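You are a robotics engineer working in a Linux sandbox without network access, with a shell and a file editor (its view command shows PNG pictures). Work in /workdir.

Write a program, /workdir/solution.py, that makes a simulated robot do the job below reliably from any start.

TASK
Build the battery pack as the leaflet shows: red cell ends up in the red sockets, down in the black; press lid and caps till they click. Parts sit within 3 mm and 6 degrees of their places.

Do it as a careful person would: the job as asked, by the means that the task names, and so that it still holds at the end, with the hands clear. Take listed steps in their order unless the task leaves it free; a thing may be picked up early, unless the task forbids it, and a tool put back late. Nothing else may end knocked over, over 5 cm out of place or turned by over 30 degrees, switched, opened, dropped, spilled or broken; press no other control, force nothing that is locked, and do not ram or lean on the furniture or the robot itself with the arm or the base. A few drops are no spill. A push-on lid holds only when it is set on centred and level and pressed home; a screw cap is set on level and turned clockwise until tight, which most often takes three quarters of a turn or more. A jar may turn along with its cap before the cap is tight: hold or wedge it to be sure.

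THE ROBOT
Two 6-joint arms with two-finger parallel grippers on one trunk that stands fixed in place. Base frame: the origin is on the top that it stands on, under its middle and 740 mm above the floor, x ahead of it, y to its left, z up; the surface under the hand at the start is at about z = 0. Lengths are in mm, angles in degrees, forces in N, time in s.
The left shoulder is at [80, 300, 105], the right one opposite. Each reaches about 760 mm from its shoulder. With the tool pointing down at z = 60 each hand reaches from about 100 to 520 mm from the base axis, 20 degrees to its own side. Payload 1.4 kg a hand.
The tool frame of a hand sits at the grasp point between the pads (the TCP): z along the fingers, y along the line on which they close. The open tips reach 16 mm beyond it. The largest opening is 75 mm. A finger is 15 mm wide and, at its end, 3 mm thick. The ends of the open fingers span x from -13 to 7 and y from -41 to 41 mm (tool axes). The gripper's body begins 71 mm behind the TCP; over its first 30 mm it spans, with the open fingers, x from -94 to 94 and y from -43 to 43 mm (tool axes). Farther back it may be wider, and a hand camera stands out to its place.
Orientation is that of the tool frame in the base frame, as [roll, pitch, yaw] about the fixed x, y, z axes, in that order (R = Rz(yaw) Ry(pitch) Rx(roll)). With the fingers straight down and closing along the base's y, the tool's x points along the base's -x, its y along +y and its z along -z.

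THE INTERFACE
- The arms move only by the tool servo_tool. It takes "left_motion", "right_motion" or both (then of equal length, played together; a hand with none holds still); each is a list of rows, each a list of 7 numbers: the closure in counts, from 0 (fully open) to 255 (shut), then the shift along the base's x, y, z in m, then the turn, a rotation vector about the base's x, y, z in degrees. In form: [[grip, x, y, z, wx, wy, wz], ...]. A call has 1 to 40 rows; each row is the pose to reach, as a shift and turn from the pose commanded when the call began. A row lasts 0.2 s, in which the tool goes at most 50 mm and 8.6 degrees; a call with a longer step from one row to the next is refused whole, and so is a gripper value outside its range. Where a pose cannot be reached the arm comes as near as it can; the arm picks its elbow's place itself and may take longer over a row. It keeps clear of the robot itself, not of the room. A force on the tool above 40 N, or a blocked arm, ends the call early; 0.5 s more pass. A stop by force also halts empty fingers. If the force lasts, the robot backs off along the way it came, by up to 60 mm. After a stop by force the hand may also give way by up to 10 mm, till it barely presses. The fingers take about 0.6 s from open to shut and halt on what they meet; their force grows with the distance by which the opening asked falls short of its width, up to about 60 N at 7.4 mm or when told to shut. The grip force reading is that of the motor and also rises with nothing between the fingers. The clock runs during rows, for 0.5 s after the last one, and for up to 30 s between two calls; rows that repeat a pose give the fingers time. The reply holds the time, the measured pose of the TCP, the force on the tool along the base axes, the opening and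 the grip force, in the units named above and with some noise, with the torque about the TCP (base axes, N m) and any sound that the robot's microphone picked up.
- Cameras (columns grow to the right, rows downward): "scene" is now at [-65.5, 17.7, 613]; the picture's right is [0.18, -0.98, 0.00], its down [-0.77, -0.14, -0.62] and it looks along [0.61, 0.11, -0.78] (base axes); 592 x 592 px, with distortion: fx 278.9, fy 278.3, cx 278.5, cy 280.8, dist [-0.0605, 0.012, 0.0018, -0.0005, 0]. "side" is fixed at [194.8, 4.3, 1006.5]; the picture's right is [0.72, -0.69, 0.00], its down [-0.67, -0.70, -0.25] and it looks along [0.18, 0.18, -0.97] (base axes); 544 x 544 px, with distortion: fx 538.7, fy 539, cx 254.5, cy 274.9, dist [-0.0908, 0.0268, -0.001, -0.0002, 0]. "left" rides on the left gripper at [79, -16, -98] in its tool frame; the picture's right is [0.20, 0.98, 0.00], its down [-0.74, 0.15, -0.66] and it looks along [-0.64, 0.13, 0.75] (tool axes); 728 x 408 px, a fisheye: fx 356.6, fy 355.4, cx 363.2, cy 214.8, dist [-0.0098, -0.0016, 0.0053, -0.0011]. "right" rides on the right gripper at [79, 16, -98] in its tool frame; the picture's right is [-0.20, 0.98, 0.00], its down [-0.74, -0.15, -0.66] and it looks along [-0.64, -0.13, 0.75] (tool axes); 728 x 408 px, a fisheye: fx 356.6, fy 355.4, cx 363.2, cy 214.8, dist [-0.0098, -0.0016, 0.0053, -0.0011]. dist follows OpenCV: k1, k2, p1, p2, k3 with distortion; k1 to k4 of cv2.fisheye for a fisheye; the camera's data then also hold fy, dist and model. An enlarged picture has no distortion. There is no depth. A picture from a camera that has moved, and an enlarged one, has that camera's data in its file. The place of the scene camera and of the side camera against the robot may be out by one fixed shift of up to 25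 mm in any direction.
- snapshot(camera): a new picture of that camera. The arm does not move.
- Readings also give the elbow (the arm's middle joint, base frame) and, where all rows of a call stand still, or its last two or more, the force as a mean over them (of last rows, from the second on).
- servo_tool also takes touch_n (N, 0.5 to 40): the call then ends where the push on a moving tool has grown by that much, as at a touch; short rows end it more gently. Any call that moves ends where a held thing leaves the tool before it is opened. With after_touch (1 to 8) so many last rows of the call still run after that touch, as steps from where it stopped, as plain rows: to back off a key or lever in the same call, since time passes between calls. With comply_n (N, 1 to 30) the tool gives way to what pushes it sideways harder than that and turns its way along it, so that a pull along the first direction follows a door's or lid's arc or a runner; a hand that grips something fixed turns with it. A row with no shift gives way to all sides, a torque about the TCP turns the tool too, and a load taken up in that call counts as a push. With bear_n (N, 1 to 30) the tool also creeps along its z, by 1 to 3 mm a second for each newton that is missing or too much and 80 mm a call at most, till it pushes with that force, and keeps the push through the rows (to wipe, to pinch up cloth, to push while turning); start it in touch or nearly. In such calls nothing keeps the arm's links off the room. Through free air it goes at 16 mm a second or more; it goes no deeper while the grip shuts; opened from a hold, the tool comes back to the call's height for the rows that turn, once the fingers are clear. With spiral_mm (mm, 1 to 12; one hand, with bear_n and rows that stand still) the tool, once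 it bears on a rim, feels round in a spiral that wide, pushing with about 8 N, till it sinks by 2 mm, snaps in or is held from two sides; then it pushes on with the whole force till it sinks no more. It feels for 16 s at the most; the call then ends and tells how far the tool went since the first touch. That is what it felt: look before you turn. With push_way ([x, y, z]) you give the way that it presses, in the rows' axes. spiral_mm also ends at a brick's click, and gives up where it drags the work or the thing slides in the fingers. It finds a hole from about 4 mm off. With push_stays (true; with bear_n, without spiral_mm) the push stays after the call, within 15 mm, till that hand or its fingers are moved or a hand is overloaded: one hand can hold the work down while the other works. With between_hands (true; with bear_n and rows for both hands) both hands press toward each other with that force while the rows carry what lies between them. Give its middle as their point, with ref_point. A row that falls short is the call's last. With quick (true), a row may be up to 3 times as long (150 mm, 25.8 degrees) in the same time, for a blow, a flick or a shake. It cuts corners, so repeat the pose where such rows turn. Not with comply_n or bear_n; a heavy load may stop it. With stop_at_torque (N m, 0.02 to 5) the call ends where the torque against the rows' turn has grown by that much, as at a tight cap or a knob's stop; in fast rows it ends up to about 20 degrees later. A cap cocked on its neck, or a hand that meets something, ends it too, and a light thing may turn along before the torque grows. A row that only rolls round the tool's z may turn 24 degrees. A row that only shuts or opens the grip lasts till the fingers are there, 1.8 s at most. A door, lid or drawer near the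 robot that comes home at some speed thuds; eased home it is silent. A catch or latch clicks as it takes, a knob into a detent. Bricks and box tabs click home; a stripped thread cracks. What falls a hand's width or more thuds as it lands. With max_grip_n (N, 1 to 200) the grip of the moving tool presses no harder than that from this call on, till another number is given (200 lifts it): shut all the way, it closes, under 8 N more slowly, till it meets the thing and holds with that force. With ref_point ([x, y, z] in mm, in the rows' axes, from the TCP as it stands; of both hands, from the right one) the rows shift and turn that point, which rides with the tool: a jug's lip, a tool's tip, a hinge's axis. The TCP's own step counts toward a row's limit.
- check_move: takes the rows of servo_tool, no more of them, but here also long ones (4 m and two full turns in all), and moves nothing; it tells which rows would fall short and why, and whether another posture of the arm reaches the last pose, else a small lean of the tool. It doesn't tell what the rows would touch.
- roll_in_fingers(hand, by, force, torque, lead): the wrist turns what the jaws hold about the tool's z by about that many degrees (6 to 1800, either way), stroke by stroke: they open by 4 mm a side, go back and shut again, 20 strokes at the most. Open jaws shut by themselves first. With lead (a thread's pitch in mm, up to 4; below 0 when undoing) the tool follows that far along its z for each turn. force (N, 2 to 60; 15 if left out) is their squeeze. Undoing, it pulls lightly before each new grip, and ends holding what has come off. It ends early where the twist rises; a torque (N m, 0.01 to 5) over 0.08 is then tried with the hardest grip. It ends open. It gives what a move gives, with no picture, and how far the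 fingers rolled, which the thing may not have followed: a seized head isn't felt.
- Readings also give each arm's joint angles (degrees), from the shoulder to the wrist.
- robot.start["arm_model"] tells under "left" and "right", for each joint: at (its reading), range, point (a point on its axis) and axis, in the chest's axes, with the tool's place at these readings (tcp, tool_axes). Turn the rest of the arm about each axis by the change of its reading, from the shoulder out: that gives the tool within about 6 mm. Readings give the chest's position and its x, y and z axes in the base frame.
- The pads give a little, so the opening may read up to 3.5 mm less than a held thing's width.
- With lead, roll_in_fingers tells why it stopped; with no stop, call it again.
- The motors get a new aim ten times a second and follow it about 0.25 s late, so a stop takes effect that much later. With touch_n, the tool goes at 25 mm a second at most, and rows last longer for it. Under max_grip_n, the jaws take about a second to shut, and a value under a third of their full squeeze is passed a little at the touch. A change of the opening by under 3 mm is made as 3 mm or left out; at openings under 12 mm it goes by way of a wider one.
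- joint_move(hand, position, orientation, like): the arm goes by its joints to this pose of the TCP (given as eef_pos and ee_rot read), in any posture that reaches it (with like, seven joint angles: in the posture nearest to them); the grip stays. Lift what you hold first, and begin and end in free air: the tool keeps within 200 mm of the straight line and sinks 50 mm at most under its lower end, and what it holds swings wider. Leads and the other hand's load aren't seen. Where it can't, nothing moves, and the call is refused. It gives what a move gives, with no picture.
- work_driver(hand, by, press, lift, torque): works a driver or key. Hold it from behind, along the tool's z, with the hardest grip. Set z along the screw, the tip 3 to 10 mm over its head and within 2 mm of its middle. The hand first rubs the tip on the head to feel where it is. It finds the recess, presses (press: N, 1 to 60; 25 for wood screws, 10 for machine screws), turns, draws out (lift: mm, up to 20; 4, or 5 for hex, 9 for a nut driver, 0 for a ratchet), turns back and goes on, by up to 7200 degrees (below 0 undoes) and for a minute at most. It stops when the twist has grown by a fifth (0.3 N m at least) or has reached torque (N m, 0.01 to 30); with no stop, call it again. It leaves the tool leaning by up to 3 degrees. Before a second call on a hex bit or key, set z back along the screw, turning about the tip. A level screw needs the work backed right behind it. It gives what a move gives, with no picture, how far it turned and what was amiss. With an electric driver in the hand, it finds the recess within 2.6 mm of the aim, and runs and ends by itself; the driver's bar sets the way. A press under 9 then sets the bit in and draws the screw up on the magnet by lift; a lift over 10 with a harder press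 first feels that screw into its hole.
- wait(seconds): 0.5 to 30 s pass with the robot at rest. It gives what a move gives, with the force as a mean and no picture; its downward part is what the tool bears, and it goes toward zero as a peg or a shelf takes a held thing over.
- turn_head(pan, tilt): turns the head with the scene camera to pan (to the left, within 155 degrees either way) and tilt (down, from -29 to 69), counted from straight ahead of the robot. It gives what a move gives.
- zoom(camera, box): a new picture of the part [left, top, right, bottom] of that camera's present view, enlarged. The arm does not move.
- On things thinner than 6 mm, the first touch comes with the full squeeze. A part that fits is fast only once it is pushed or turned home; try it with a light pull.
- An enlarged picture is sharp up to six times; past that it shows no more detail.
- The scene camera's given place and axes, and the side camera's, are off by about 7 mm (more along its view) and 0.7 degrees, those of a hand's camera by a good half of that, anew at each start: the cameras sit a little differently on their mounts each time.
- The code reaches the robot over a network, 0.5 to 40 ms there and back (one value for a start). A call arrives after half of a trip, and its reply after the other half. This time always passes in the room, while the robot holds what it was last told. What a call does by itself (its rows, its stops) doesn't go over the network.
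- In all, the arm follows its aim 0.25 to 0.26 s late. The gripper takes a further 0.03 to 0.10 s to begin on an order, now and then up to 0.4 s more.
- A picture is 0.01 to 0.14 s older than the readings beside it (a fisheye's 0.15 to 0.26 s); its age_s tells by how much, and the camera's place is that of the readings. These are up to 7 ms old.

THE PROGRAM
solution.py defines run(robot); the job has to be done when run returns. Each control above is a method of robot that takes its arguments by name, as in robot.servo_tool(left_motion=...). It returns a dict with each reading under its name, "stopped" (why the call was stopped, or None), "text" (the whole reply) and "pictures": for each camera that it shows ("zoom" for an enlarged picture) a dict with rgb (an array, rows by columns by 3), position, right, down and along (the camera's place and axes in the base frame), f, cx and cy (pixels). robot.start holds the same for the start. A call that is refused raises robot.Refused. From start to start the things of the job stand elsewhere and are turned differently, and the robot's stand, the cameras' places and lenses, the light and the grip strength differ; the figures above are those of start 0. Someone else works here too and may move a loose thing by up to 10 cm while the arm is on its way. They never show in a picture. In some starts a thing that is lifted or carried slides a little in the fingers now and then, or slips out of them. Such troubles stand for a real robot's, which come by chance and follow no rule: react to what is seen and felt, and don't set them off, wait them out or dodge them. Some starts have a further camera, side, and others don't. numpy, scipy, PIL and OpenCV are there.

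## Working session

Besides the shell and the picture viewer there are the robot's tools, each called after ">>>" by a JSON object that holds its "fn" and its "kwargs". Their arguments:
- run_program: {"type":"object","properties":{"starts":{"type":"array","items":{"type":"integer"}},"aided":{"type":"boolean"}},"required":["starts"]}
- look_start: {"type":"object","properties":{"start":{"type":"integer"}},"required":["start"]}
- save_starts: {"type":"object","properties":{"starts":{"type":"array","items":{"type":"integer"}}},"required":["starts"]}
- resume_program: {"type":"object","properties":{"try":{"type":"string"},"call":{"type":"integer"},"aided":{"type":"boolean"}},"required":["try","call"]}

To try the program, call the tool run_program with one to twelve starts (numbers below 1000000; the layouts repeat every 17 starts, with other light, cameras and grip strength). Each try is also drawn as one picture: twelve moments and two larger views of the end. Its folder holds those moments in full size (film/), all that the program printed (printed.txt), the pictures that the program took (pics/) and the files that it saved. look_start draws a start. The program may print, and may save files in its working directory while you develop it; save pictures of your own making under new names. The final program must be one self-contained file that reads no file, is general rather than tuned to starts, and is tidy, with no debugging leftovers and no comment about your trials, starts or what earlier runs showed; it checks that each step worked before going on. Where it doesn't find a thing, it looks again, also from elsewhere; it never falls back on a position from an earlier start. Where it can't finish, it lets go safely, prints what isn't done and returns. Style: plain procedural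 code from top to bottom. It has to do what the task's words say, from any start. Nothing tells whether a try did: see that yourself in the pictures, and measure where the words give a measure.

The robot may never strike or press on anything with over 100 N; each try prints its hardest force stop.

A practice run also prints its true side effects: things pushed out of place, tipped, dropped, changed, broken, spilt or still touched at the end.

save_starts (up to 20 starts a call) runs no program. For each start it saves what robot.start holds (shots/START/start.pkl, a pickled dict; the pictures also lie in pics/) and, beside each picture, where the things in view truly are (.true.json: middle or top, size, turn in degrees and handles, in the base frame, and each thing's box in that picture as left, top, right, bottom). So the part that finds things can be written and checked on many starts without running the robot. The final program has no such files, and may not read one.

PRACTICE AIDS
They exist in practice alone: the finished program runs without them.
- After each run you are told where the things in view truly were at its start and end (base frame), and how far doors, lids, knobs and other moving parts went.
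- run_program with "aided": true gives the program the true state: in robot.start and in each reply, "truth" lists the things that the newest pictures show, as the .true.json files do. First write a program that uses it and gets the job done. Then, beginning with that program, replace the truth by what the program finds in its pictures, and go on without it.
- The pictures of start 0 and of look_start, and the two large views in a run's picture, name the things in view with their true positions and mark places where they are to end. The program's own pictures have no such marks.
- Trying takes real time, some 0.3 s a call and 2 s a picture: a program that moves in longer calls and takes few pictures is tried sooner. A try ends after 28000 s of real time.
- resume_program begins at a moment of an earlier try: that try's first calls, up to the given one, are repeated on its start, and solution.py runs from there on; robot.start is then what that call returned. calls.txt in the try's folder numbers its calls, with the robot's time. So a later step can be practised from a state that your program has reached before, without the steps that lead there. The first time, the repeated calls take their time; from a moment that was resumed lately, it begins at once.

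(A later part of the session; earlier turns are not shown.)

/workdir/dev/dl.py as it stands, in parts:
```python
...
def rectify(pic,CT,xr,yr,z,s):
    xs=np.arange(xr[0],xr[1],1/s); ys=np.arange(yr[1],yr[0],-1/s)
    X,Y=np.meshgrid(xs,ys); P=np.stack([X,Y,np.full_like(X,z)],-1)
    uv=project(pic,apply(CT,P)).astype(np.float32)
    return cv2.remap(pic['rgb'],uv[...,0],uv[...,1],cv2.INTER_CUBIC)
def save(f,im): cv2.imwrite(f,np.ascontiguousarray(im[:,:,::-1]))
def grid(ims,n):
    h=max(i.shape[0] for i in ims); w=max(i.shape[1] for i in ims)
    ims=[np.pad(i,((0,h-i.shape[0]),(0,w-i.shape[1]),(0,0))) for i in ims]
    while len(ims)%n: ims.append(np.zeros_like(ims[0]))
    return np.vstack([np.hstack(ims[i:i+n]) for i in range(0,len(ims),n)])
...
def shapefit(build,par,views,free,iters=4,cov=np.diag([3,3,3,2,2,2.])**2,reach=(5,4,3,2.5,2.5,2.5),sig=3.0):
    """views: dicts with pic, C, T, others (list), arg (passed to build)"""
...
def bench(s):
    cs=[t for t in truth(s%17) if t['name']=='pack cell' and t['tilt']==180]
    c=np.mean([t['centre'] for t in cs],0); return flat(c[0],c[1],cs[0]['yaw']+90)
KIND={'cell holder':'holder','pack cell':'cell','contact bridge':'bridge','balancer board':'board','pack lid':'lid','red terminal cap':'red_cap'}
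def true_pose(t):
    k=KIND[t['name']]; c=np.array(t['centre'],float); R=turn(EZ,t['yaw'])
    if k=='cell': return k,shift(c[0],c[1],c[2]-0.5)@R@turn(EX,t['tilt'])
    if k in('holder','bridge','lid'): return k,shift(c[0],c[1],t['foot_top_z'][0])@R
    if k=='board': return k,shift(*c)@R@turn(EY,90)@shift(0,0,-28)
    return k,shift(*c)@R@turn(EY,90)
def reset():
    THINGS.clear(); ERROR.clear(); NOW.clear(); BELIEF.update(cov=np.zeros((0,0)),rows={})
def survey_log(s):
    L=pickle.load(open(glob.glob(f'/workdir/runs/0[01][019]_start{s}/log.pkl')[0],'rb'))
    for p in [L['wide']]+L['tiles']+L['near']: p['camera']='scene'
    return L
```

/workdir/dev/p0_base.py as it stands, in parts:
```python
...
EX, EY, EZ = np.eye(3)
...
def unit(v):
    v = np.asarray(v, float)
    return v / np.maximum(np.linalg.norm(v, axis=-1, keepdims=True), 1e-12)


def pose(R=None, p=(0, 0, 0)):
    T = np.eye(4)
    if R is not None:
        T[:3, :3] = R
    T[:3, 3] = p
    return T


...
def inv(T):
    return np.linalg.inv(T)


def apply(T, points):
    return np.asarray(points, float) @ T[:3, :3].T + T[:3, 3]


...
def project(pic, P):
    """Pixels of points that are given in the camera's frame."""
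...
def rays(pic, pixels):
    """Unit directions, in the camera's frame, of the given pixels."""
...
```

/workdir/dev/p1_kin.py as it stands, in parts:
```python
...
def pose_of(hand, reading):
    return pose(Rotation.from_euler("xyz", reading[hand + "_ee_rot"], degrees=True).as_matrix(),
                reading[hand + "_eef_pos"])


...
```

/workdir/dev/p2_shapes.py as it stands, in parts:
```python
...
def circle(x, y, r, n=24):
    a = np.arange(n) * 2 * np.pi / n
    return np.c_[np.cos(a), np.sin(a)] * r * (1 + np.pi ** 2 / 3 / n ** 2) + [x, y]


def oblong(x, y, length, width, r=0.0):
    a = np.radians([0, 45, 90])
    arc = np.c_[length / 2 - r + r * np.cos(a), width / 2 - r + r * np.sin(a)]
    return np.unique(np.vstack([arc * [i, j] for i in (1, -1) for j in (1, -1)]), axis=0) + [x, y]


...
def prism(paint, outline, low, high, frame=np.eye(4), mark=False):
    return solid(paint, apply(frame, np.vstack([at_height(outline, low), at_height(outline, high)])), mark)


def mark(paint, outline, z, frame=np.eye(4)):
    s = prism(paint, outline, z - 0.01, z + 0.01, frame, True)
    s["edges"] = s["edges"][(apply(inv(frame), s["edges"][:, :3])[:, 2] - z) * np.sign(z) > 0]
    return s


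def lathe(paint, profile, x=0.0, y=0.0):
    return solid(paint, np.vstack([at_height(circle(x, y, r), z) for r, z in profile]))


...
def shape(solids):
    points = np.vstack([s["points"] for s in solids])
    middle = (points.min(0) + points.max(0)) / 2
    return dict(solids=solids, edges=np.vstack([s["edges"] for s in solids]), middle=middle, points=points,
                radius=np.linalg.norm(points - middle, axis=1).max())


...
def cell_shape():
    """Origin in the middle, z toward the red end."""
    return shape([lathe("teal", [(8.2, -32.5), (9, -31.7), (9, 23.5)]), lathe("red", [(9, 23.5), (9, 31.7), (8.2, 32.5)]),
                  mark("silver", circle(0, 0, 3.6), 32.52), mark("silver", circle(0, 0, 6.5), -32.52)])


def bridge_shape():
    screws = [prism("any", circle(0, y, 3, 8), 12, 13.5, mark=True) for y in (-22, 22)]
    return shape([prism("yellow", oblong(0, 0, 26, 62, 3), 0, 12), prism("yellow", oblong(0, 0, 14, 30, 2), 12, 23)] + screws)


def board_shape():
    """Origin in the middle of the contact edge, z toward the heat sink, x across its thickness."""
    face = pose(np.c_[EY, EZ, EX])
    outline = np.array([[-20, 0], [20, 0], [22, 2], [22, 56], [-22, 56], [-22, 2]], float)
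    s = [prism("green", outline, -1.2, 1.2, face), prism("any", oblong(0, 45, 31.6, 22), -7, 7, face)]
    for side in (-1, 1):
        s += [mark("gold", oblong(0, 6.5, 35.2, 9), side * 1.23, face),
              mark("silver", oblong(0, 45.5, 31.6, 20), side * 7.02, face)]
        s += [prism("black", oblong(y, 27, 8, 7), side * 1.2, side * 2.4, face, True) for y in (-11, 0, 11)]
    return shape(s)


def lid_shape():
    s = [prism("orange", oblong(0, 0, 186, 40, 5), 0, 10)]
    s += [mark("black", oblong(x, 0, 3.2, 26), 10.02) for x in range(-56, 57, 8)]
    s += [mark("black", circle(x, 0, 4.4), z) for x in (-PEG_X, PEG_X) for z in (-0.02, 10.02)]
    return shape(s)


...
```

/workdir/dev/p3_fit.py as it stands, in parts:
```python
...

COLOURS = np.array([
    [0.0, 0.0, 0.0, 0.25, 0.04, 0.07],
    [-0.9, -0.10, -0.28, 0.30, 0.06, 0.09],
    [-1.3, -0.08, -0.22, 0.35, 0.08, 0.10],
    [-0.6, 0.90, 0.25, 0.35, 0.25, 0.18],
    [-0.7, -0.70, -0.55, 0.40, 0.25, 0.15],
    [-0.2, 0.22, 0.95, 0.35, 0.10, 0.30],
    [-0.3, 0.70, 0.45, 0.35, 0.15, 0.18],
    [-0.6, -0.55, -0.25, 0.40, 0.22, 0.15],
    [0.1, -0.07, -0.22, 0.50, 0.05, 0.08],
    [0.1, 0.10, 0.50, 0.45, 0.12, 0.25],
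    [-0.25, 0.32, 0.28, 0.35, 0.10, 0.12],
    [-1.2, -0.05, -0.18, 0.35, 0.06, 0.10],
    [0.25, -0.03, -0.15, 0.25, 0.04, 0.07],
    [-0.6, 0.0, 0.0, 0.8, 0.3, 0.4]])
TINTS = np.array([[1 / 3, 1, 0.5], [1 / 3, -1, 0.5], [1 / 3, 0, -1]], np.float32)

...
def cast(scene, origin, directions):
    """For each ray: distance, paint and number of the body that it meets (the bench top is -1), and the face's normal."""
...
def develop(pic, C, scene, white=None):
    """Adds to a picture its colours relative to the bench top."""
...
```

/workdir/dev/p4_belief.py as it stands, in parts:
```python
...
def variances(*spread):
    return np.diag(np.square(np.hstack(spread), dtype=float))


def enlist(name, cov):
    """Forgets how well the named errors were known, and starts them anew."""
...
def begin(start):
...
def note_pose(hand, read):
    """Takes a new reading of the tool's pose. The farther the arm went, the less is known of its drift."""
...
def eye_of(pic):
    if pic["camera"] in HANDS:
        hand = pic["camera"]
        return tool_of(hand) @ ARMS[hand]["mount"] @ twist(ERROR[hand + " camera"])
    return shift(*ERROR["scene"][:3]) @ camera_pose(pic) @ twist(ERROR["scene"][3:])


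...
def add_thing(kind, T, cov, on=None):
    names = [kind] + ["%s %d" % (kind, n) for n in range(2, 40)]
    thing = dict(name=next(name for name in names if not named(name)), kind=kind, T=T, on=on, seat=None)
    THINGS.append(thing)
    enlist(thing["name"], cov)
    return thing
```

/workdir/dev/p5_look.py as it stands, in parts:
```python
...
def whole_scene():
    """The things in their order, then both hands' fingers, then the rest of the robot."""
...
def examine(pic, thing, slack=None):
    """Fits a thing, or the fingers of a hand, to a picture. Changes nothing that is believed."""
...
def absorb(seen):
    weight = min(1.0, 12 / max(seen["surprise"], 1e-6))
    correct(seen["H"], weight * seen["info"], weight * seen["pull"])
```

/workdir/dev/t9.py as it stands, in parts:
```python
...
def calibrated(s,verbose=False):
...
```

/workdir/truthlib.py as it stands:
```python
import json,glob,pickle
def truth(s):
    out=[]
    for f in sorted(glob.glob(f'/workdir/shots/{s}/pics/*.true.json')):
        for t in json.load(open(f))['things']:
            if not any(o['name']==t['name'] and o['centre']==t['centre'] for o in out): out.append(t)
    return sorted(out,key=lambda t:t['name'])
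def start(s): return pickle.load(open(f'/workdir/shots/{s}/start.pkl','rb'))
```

View /tmp/a.png

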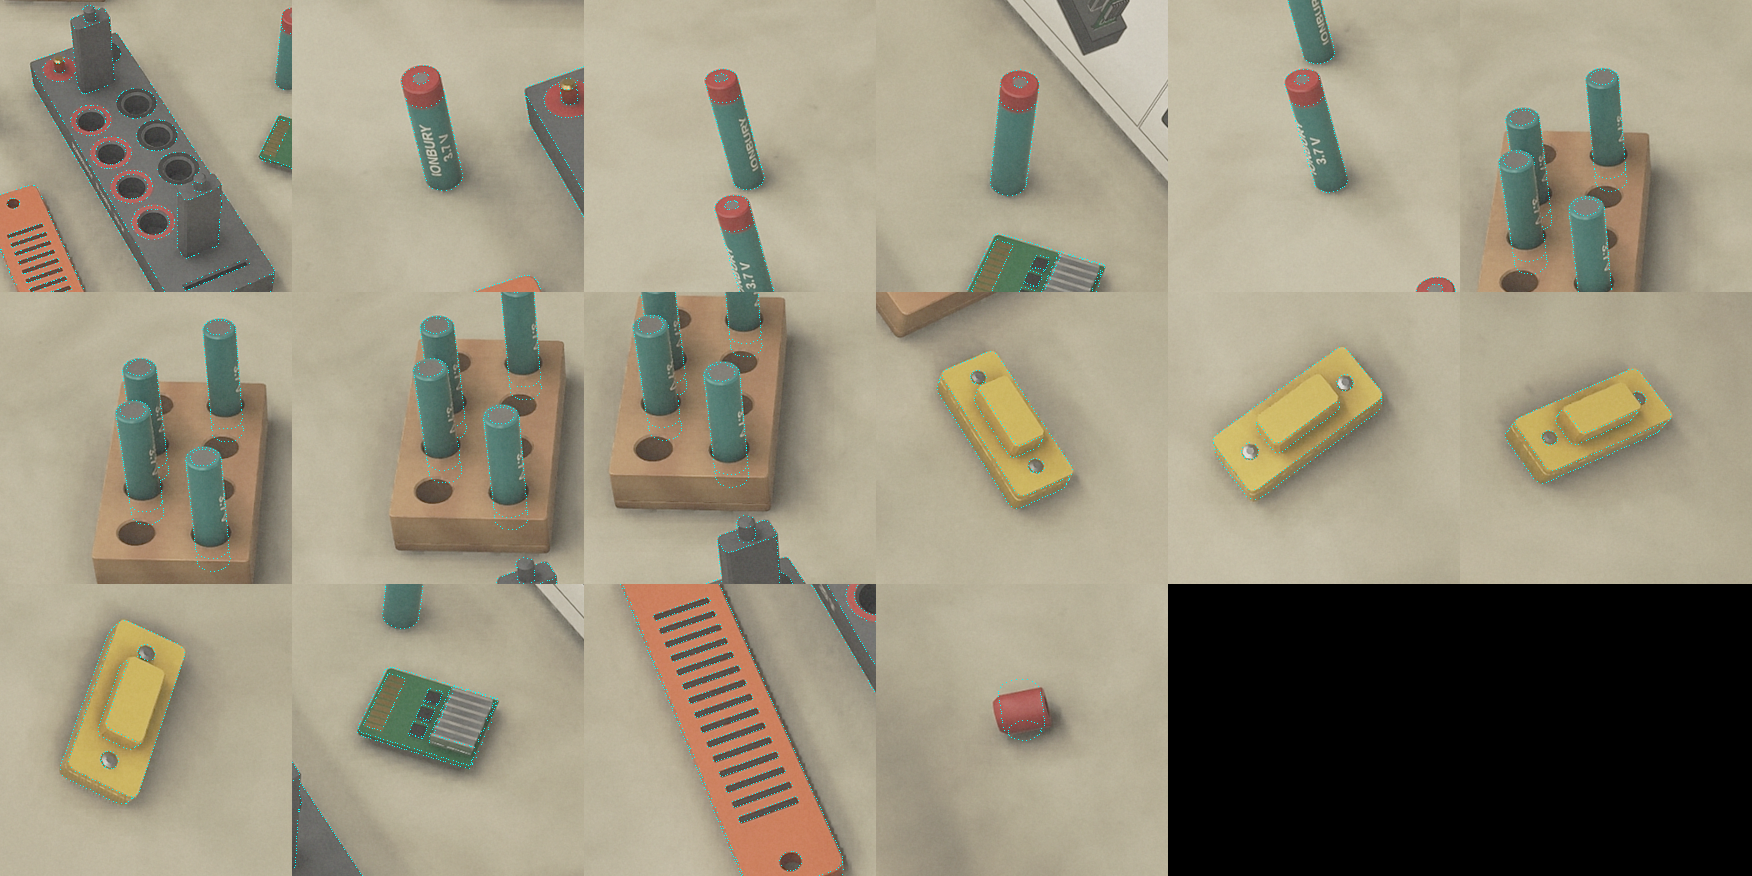

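```bash
cd /workdir/dev; sed -i 's/    return k,shift(\*c)@R@turn(EY,90)$/    return k,shift(*c)@R@turn(EX,90)/' dl.py; cat > t10.py <<'E'
from t9 import *
out={}
for s in range(17):
    L=calibrated(s); out[s]=dict(err=ERROR['scene'].copy(),things=[(t['kind'],t['T'].copy()) for t in THINGS],white=L['wide']['white'])
    print(s,ERROR['scene'],L['wide']['white'])
pickle.dump(out,open('/workdir/dev/cal17.pkl','wb'))
E
python t10.py; cat >> dl.py <<'E'
def load_cal(s):
    c=pickle.load(open('/workdir/dev/cal17.pkl','rb'))[s]
    reset(); L=survey_log(s); begin(L['start']); ERROR['scene']=c['err']
    for k,T in c['things']: add_thing(k,T,variances(.3,.3,.15,.15,.15,.3))
    b=bench(s); add_thing('rack',b,variances(1,1,.15,.15,.15,1))
    for p in [L['wide']]+L['tiles']+L['near']: develop(p,None,None,c['white'])
    return L
def best_pic(pics,P):
    return min(pics,key=lambda p:np.linalg.norm(project(p,apply(inv(eye_of(p)),P))-296))
E
cat > t11.py <<'E'
from dl import *
B={}
B['cell']=(lambda p,a: shape([lathe("teal", [(p['r']-.8, -32.5), (p['r'], -31.7), (p['r'], p['zr'])]), lathe("red", [(p['r'], p['zr']), (p['r'], 31.7), (p['r']-.8, 32.5)]),
                  mark("silver", circle(0, 0, p['r1']), 32.52), mark("silver", circle(0, 0, p['r2']), -32.52)]),dict(r=9,zr=23.5,r1=3.6,r2=6.5))
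B['bridge']=(lambda p,a: shape([prism("yellow", oblong(0, 0, p['w'], p['l'], 3), p['z0'], p['z1']), prism("yellow", oblong(0, 0, p['hw'], p['hl'], 2), p['z1'], p['z2'])] + [prism("any", circle(0, y, p['sr'], 8), p['z1'], p['z1']+1.5, mark=True) for y in (-p['sy'], p['sy'])]),dict(w=26,l=62,z0=0,z1=12,hw=14,hl=30,z2=23,sr=3,sy=22))
def board(p,a):
    face = pose(np.c_[EY, EZ, EX]); w=p['w']
    outline = np.array([[2-w, p['z0']], [w-2, p['z0']], [w, 2], [w, p['z1']], [-w, p['z1']], [-w, 2]], float)
    s = [prism("green", outline, -1.2, 1.2, face), prism("any", oblong(0, (p['h0']+p['h1'])/2, p['hw'], p['h1']-p['h0']), -7, 7, face)]
    for side in (-1, 1):
        s += [mark("gold", oblong(0, p['gc'], p['gw'], p['gh']), side * 1.23, face),
              mark("silver", oblong(0, (p['h0']+p['h1'])/2, p['hw'], p['h1']-p['h0']), side * 7.02, face)]
        s += [prism("black", oblong(y, p['cz'], p['cw'], p['ch']), side * 1.2, side * 2.4, face, True) for y in (-p['cy'], 0, p['cy'])]
    return shape(s)
B['board']=(board,dict(w=22,z0=0,z1=56,h0=35,h1=55.5,hw=31.6,gc=6.5,gw=35.2,gh=9,cz=27,cw=8,ch=7,cy=11))
B['lid']=(lambda p,a: shape([prism("orange", oblong(0, 0, p['l'], p['w'], 5), p['z0'], p['z1'])]+[mark("black", oblong(x*p['vp'], 0, p['vw'], p['vl']), p['z1']+.02) for x in range(-7, 8)]+[mark("black", circle(x, 0, p['r']), p['z1']+.02) for x in (-p['px'], p['px'])]),dict(l=186,w=40,z0=0,z1=10,vp=8,vw=3.2,vl=26,r=4.4,px=82))
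B['rack']=(lambda p,a: shape([prism("wood", oblong(0, 0, p['l'], p['w'], 3), p['z0'], p['z1'])] + [mark("any", circle(x, y, p['r']), p['z1']+.02) for x, y in RACK_HOLES]),dict(l=152,w=80,z0=0,z1=25,r=10.5))
V={k:[] for k in B}; pal={}
for s in range(2,17,1):
    L=load_cal(s); sc=whole_scene()
    for i,t in enumerate(THINGS):
        p=best_pic(L['near'],apply(t['T'],sc[i][0]['middle'])); C=eye_of(p)
        if t['kind'] in B and (t['kind']!='cell' or i%3==1) and (t['kind']!='bridge' or i%2):
            cov=variances(.5,.5,.1,.2,.2,.5) if t['kind']!='board' else variances(.3,1,1,1,1,1)
            if t['kind']=='rack': cov=variances(1.5,1.5,.1,.2,.2,1)
            V[t['kind']].append(dict(pic=dict(p),C=C,T=t['T'],cov=cov,others=[x for j,x in enumerate(sc) if j!=i]))
        if t['kind']=='red_cap' or i==0: continue
    for p in L['tiles']:
        C=eye_of(p); px=np.mgrid[4:588:3,4:588:3].reshape(2,-1).T
        dep,paint,body,_=cast(sc,C[:3,3],rays(p,px)@C[:3,:3].T); n=195
        g=(paint+100*body).reshape(n,n).astype(np.float32); k=np.ones((3,3),np.uint8)
        inner=(cv2.erode(g,k)==cv2.dilate(g,k)).ravel()
        for j in np.flatnonzero(inner&(body>=0)&(body<len(THINGS))):
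            pal.setdefault((PAINTS[paint[j]],THINGS[body[j]]['kind']),{}).setdefault(s,[]).append(p['colours'][px[j,1],px[j,0]])
    for v in sum(V.values(),[]): 
        if 'tiles' in v['pic']: pass
    if s in (6,11,16):
        pass
for k,v in sorted(pal.items()):
    allv=np.vstack([np.array(x) for x in v.values()]); med=np.array([np.median(x,0) for x in v.values()])
    print(k,len(allv),'med',np.median(allv,0),'mad',1.48*np.median(np.abs(allv-np.median(allv,0)),0),'starts',med.std(0),np.percentile(allv[:,0],[3,97]))
for k,(b,par) in B.items():
    print(k); shapefit(b,par,V[k][:16],list(par),3)
E
python t11.py 2>&1 | grep -v "^[01] "
```

```text
0 [ 0.43  1.4  -8.97 -0.27  1.19  5.03  0.81 -0.12 -0.19] [4.98 0.08 0.27]
1 [-0.95  2.45 -4.46 -1.14  1.49  3.11  0.01 -0.37  0.81] [5.23 0.03 0.19]
2 [-2.49 -6.09 -6.46  1.6   1.81  2.53 -0.21 -0.33  0.98] [4.96 0.06 0.2 ]
3 [-0.75 -6.99 -1.3   2.01  0.51  0.18 -0.5  -0.27 -0.28] [4.95 0.06 0.25]
4 [ 0.28 -4.17 -4.58  1.49  0.9   4.2   0.45 -0.71 -0.47] [4.97 0.02 0.16]
5 [ 2.82 -1.24 -9.57  0.95  0.6   6.38  0.18  0.32  0.28] [5.16 0.03 0.22]
6 [-3.49 -1.09 -6.73  0.39  1.29  2.23  0.43 -0.08 -0.69] [4.96 0.07 0.25]
7 [ 0.15  1.99 -6.59 -0.27  0.61  4.03 -0.49  0.34 -0.18] [4.86 0.12 0.28]
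8 [ 1.02  5.13 -0.24 -1.45 -0.19  1.02 -0.63 -0.83  0.22] [5.15 0.07 0.23]
9 [-6.49  5.86 -7.95 -0.37  2.76  1.84 -0.54 -0.71 -0.43] [4.9  0.06 0.24]
10 [-3.98 -4.79 -3.7   1.04  1.63  1.44  0.08  0.02  0.4 ] [5.02 0.09 0.25]
11 [-8.02  5.36 -1.25 -0.14  2.5  -3.33 -0.09 -0.44  0.51] [4.93 0.06 0.23]
12 [-7.49  6.05 -7.21 -1.49  2.16  0.34 -0.45  0.09 -0.4 ] [5.05 0.03 0.18]
13 [-5.64  7.04 -6.13 -0.12  1.6  -0.6  -0.54 -0.02 -1.03] [4.91 0.06 0.22]
14 [ 2.51 -0.38 -4.56 -0.12  1.29  3.96  0.53  0.02  1.02] [4.88 0.04 0.21]
15 [-1.13 -1.86 -6.9   0.44  1.26  4.3   0.18  0.    0.12] [4.89 0.08 0.21]
16 [ 2.74 -5.96 -9.19  2.01  1.28  3.21  0.23  0.4   0.39] [4.95 0.04 0.2 ]
numpy/_core/fromnumeric.py:3860: RuntimeWarning: Mean of empty slice.
  return _methods._mean(a, axis=axis, dtype=dtype,
numpy/_core/_methods.py:144: RuntimeWarning: invalid value encountered in scalar divide
  ret = ret.dtype.type(ret / rcount)
('any', 'board') 3 med [-1.18 -0.34 -0.11] mad [0.04 0.03 0.01] starts [0. 0. 0.] [-1.21 -0.94]
('any', 'bridge') 3 med [-0.54 -0.03 -0.15] mad [0.01 0.02 0.01] starts [0.11 0.01 0.04] [-0.54 -0.32]
('any', 'holder') 63 med [-0.67  0.19  0.39] mad [0.65 0.09 0.14] starts [0.26 0.13 0.06] [-1.55  0.  ]
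('any', 'rack') 1586 med [-0.33  0.02  0.02] mad [0.43 0.03 0.06] starts [0.34 0.07 0.06] [-1.31  0.03]
('black', 'board') 15 med [-1.2  -0.05 -0.17] mad [0.03 0.03 0.03] starts [0.13 0.03 0.04] [-1.45 -1.07]
('black', 'holder') 3297 med [-1.43 -0.06 -0.21] mad [0.14 0.03 0.03] starts [0.06 0.02 0.03] [-1.67 -0.79]
('black', 'lid') 4 med [-1.38  0.4   0.19] mad [0.03 0.03 0.07] starts [0.03 0.05 0.05] [-1.41 -1.33]
('gold', 'board') 119 med [-0.62  0.08  0.34] mad [0.26 0.05 0.07] starts [0.3  0.06 0.15] [-0.87  0.22]
('green', 'board') 515 med [-0.93 -0.6  -0.08] mad [0.09 0.06 0.04] starts [0.21 0.15 0.03] [-1.17 -0.22]
('grey', 'holder') 18775 med [-0.88 -0.05 -0.19] mad [0.27 0.02 0.03] starts [0.09 0.01 0.02] [-1.27 -0.55]
('orange', 'lid') 4674 med [-0.31  0.61  0.48] mad [0.13 0.07 0.07] starts [0.1  0.06 0.07] [-1.   -0.15]
('red', 'cell') 568 med [-0.7   0.83  0.31] mad [0.24 0.08 0.05] starts [0.15 0.04 0.04] [-1.05 -0.34]
('red', 'holder') 115 med [-0.71  0.86  0.32] mad [0.15 0.06 0.03] starts [0.15 0.05 0.03] [-1.04 -0.48]
('red', 'red_cap') 425 med [-0.75  0.87  0.31] mad [0.18 0.1  0.06] starts [0.12 0.06 0.05] [-1.04 -0.44]
('silver', 'board') 590 med [-0.43 -0.04 -0.15] mad [0.51 0.01 0.03] starts [0.28 0.01 0.11] [-1.03  0.17]
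('silver', 'cell') 269 med [-0.42 -0.03 -0.13] mad [0.15 0.01 0.01] starts [0.09 0.07 0.03] [-0.56 -0.09]
('teal', 'cell') 5594 med [-0.82 -0.51 -0.34] mad [0.16 0.11 0.07] starts [0.07 0.06 0.04] [-1.12 -0.35]
('wood', 'rack') 12378 med [-0.28  0.2   0.23] mad [0.23 0.12 0.13] starts [0.07 0.04 0.06] [-0.88  0.08]
('yellow', 'bridge') 10577 med [-0.32  0.16  0.71] mad [0.24 0.04 0.09] starts [0.12 0.02 0.06] [-0.86 -0.07]
cell
2 14 share 0.781 rms 0.317
{'r': '8.93±0.02', 'zr': '22.33±0.13', 'r1': '3.22±0.05', 'r2': '6.98±0.07'}
bridge
2 16 share 0.877 rms 0.364
{'w': '25.89±0.04', 'l': '61.94±0.06', 'z0': '-0.35±0.17', 'z1': '12.14±0.16', 'hw': '13.99±0.10', 'hl': '30.09±0.14', 'z2': '21.59±0.18', 'sr': '2.70±0.06', 'sy': '22.06±0.09'}
board
2 15 share 0.793 rms 0.458
{'w': '21.85±0.03', 'z0': '0.34±0.17', 'z1': '56.10±0.18', 'h0': '34.27±0.18', 'h1': '54.45±0.19', 'hw': '32.17±0.09', 'gc': '6.74±0.17', 'gw': '35.19±0.11', 'gh': '9.13±0.05', 'cz': '26.76±0.17', 'cw': '8.00±0.07', 'ch': '7.03±0.07', 'cy': '10.99±0.05'}
lid
2 14 share 0.848 rms 0.225
{'l': '185.97±0.08', 'w': '39.77±0.04', 'z0': '0.33±0.15', 'z1': '9.92±0.14', 'vp': '8.00±0.00', 'vw': '3.37±0.02', 'vl': '25.59±0.07', 'r': '4.48±0.07', 'px': '82.06±0.10'}
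rack
2 0 share nan rms nan
{'l': '152.00±3.00', 'w': '80.00±3.00', 'z0': '0.00±3.00', 'z1': '25.00±3.00', 'r': '10.50±3.00'}
```

```bash
cd /workdir/dev; sed -i "s/cs\[0\]\['yaw'\]+90/cs[0]['yaw']/" dl.py
python - <<'E'
s=open('p2_shapes.py').read()
s=s.replace("(9, 23.5)]), lathe(\"red\", [(9, 23.5)","(9, 22.5)]), lathe(\"red\", [(9, 22.5)").replace("circle(0, 0, 3.6), 32.52","circle(0, 0, 3.2), 32.52").replace("circle(0, 0, 6.5), -32.52","circle(0, 0, 7), -32.52")
s=s.replace('circle(0, y, 3, 8), 12, 13.5','circle(0, y, 2.7, 8), 12, 13.5').replace("oblong(0, 0, 14, 30, 2), 12, 23)","oblong(0, 0, 14, 30, 2), 12, 22)")
s=s.replace('oblong(0, 45, 31.6, 22), -7, 7','oblong(0, 44.4, 32, 20.4), -7, 7').replace('oblong(0, 45.5, 31.6, 20)','oblong(0, 44.4, 32, 20.4)').replace('oblong(x, 0, 3.2, 26)','oblong(x, 0, 3.4, 25.6)').replace('circle(x, 0, 4.4), z','circle(x, 0, 4.5), z')
open('p2_shapes.py','w').write(s)
s=open('p3_fit.py').read()
a=s.index('COLOURS = np.array(['); b=s.index('TINTS =')
s=s[:a]+'''COLOURS = np.array([
    [-0.03, 0.0, 0.0, 0.22, 0.035, 0.06],
    [-0.88, -0.05, -0.19, 0.30, 0.045, 0.08],
    [-1.40, -0.06, -0.20, 0.28, 0.06, 0.09],
    [-0.72, 0.88, 0.32, 0.32, 0.19, 0.13],
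    [-0.78, -0.55, -0.36, 0.32, 0.20, 0.11],
    [-0.33, 0.17, 0.76, 0.30, 0.07, 0.20],
    [-0.35, 0.64, 0.50, 0.28, 0.12, 0.13],
    [-0.85, -0.60, -0.08, 0.35, 0.20, 0.09],
    [-0.30, -0.03, -0.14, 0.50, 0.04, 0.07],
    [-0.40, 0.09, 0.38, 0.50, 0.09, 0.18],
    [-0.35, 0.28, 0.28, 0.30, 0.08, 0.09],
    [-1.20, -0.05, -0.18, 0.35, 0.06, 0.10],
    [0.20, -0.02, -0.11, 0.18, 0.025, 0.045],
    [-0.60, 0.0, 0.0, 0.80, 0.30, 0.40]])
'''+s[b:]
open('p3_fit.py','w').write(s)
E
cat > /tmp/a.py <<'E'
import sys; sys.path.insert(0,'/workdir/dev')
from dl import *
ims=[]
for s in (2,6,7,10,13,16):
    L=load_cal(s); p=L['wide']; c=cv2.GaussianBlur(p['colours'],(0,0),1)
    ims.append(p['rgb'][60:400]); ims.append(np.clip(128+c*[300,900,700],0,255).astype(np.uint8)[60:400])
save('/tmp/a.png',grid(ims[0:6:2]+ims[1:6:2]+ims[6::2]+ims[7::2],3))
E
python /tmp/a.py
```

```text
(no output)
```

View /tmp/a.png

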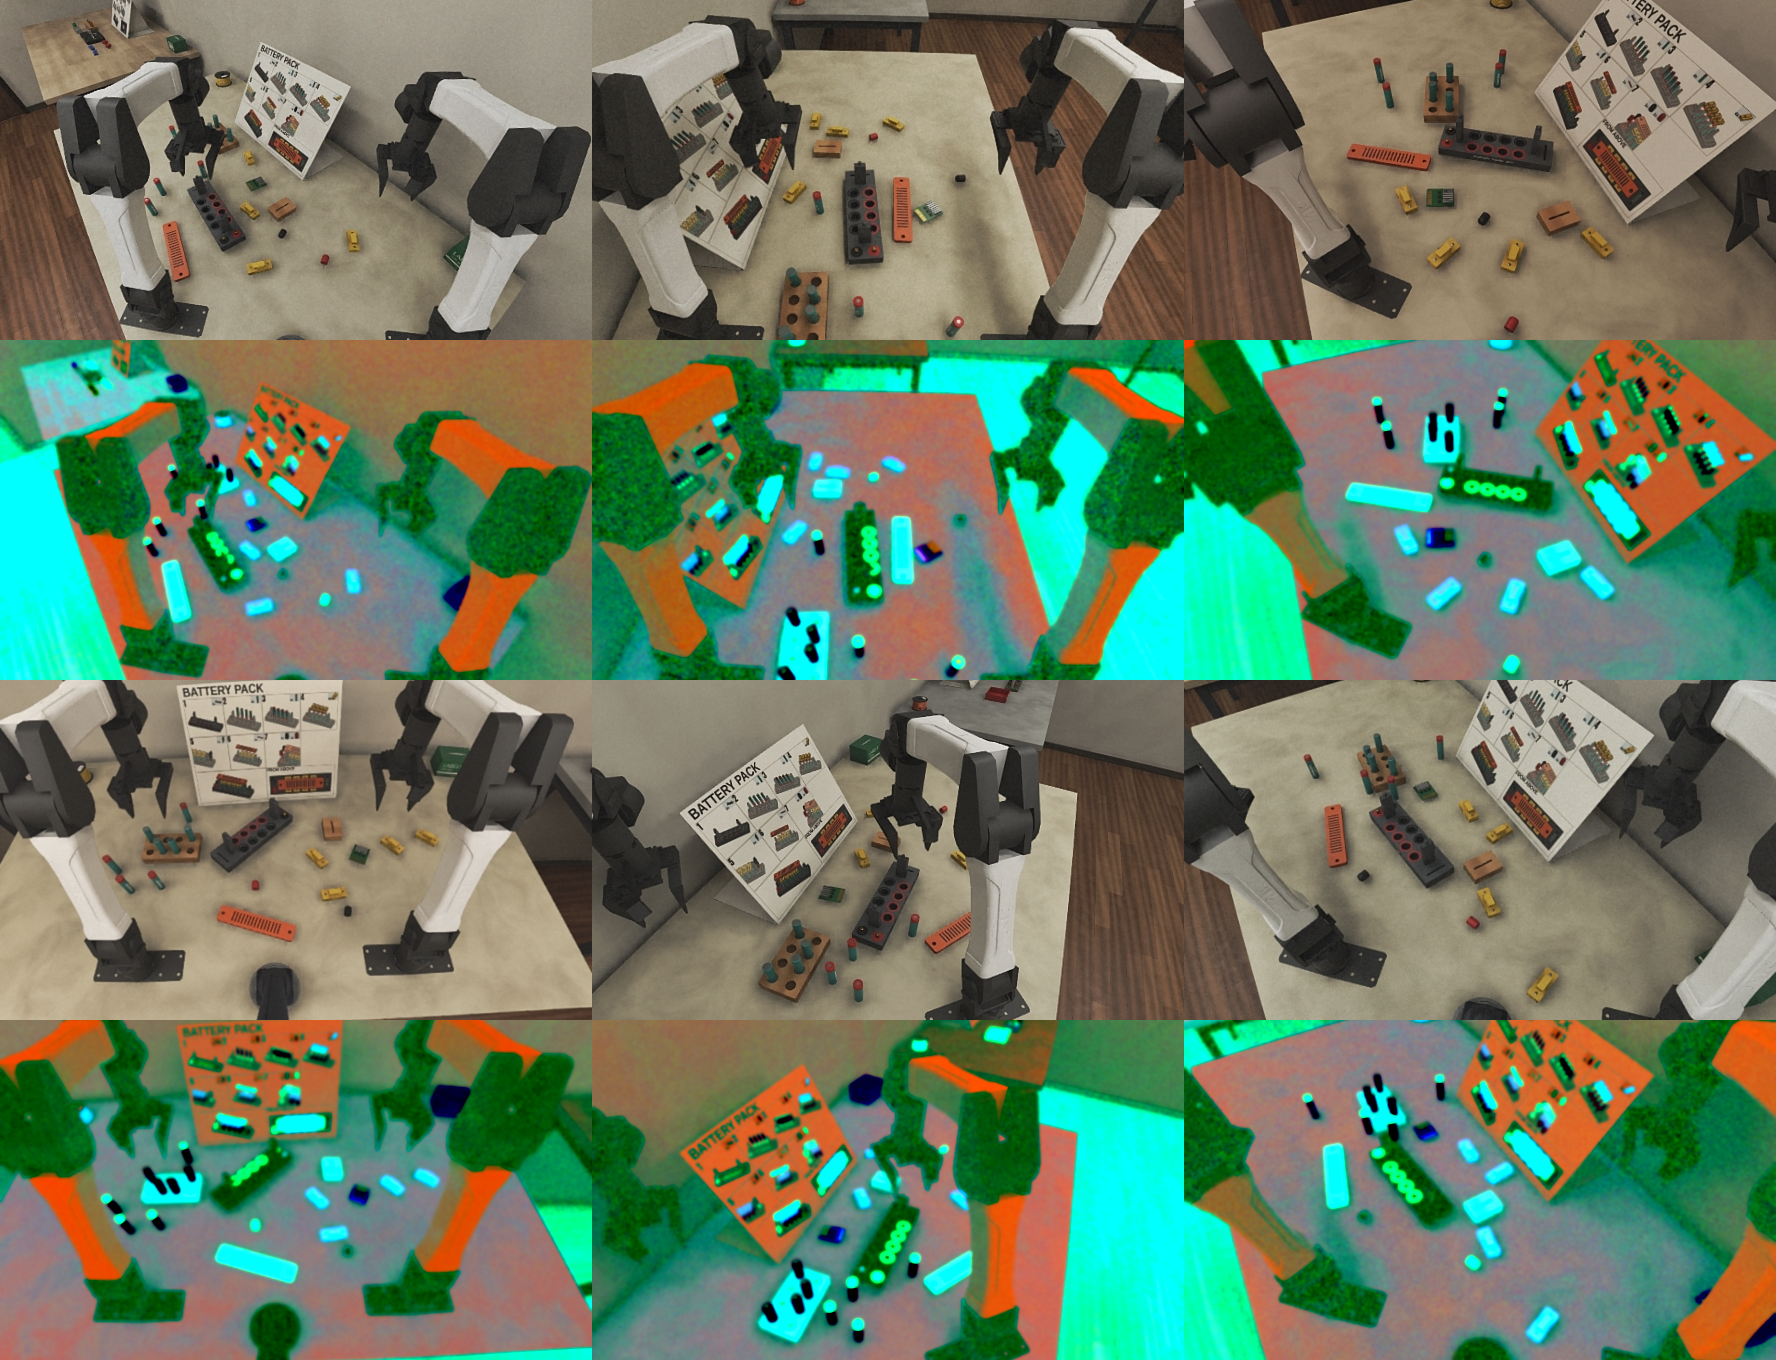

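```bash
cd /workdir/dev; cat > /tmp/a.py <<'E'
import sys; sys.path.insert(0,'/workdir/dev')
from dl import *
L=load_cal(1); R=pickle.load(open('/workdir/runs/012_start1/log.pkl','rb'))
sc=R[11]['pic']; sd=R[12]['pic']; sc['camera']=sd['camera']='scene'
Cs=eye_of(sc)
NOW.update(R[12]['r']); note_pose('right',pose_of('right',NOW))
ERROR['scene']=np.zeros(9); enlist("scene", variances([10] * 3, 5, 5, 8, [0.6] * 3))
develop(sd,eye_of(sd),whole_scene())
for k in ('holder','lid','bridge','cell','holder'):
  for t in THINGS:
    if t['kind']==k:
        r=examine(sd,t)
        if r and r['share']>0.4: absorb(r)
Cd=eye_of(sd); print(ERROR['scene'])
a=(np.array([[1168-888,1058-888],[1413-888,1053-888],[1402-888,1226-888],[1187-888,1228-888]])+0.5)/1.5-0.5
b=(np.array([[107,178],[412,94],[435,281],[185,354]])+0.5)/1.5-0.5
P=[]
for u,v in zip(a,b):
    A=np.zeros((3,3)); g=np.zeros(3)
    for p,x,C in ((sc,u,Cs),(sd,v,Cd)):
        d=C[:3,:3]@rays(p,x)[0]; M=np.eye(3)-np.outer(d,d); A+=M; g+=M@C[:3,3]
    P.append(np.linalg.solve(A,g)); print(P[-1])
P=np.array(P); o=(P[2]+P[3])/2; up=(P[0]+P[1])/2-o; print(o,np.linalg.norm(up),np.degrees(np.arctan2(up[0],up[2])),np.linalg.norm(P[0]-P[1]))
ex=unit(P[1]-P[0]); ey=unit(up-ex*(up@ex)); F=pose(np.c_[ex,ey,np.cross(ex,ey)],o)
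p=best_pic(L['tiles'],o+up/2)
im=rectify(p,inv(eye_of(p))@F,(-250,250),(-30,370),0,2)
for x in range(-250,251,50): im[:,min((x+250)*2,999)]=(0,0,255)
for y in range(0,351,50): im[(370-y)*2]=(0,0,255)
save('/tmp/a.png',im)
E
python /tmp/a.py
```

```text
[-0.14 -2.62 -8.39  0.62  0.44  5.5   0.37  0.14  0.09]
[695.69 238.51 266.32]
[ 689.68 -178.67  269.85]
[ 537.26 -177.48   13.59]
[546.03 240.38   8.94]
[541.64  31.45  11.26] 297.94572827370354 30.460330676238755 417.2381942698141
```

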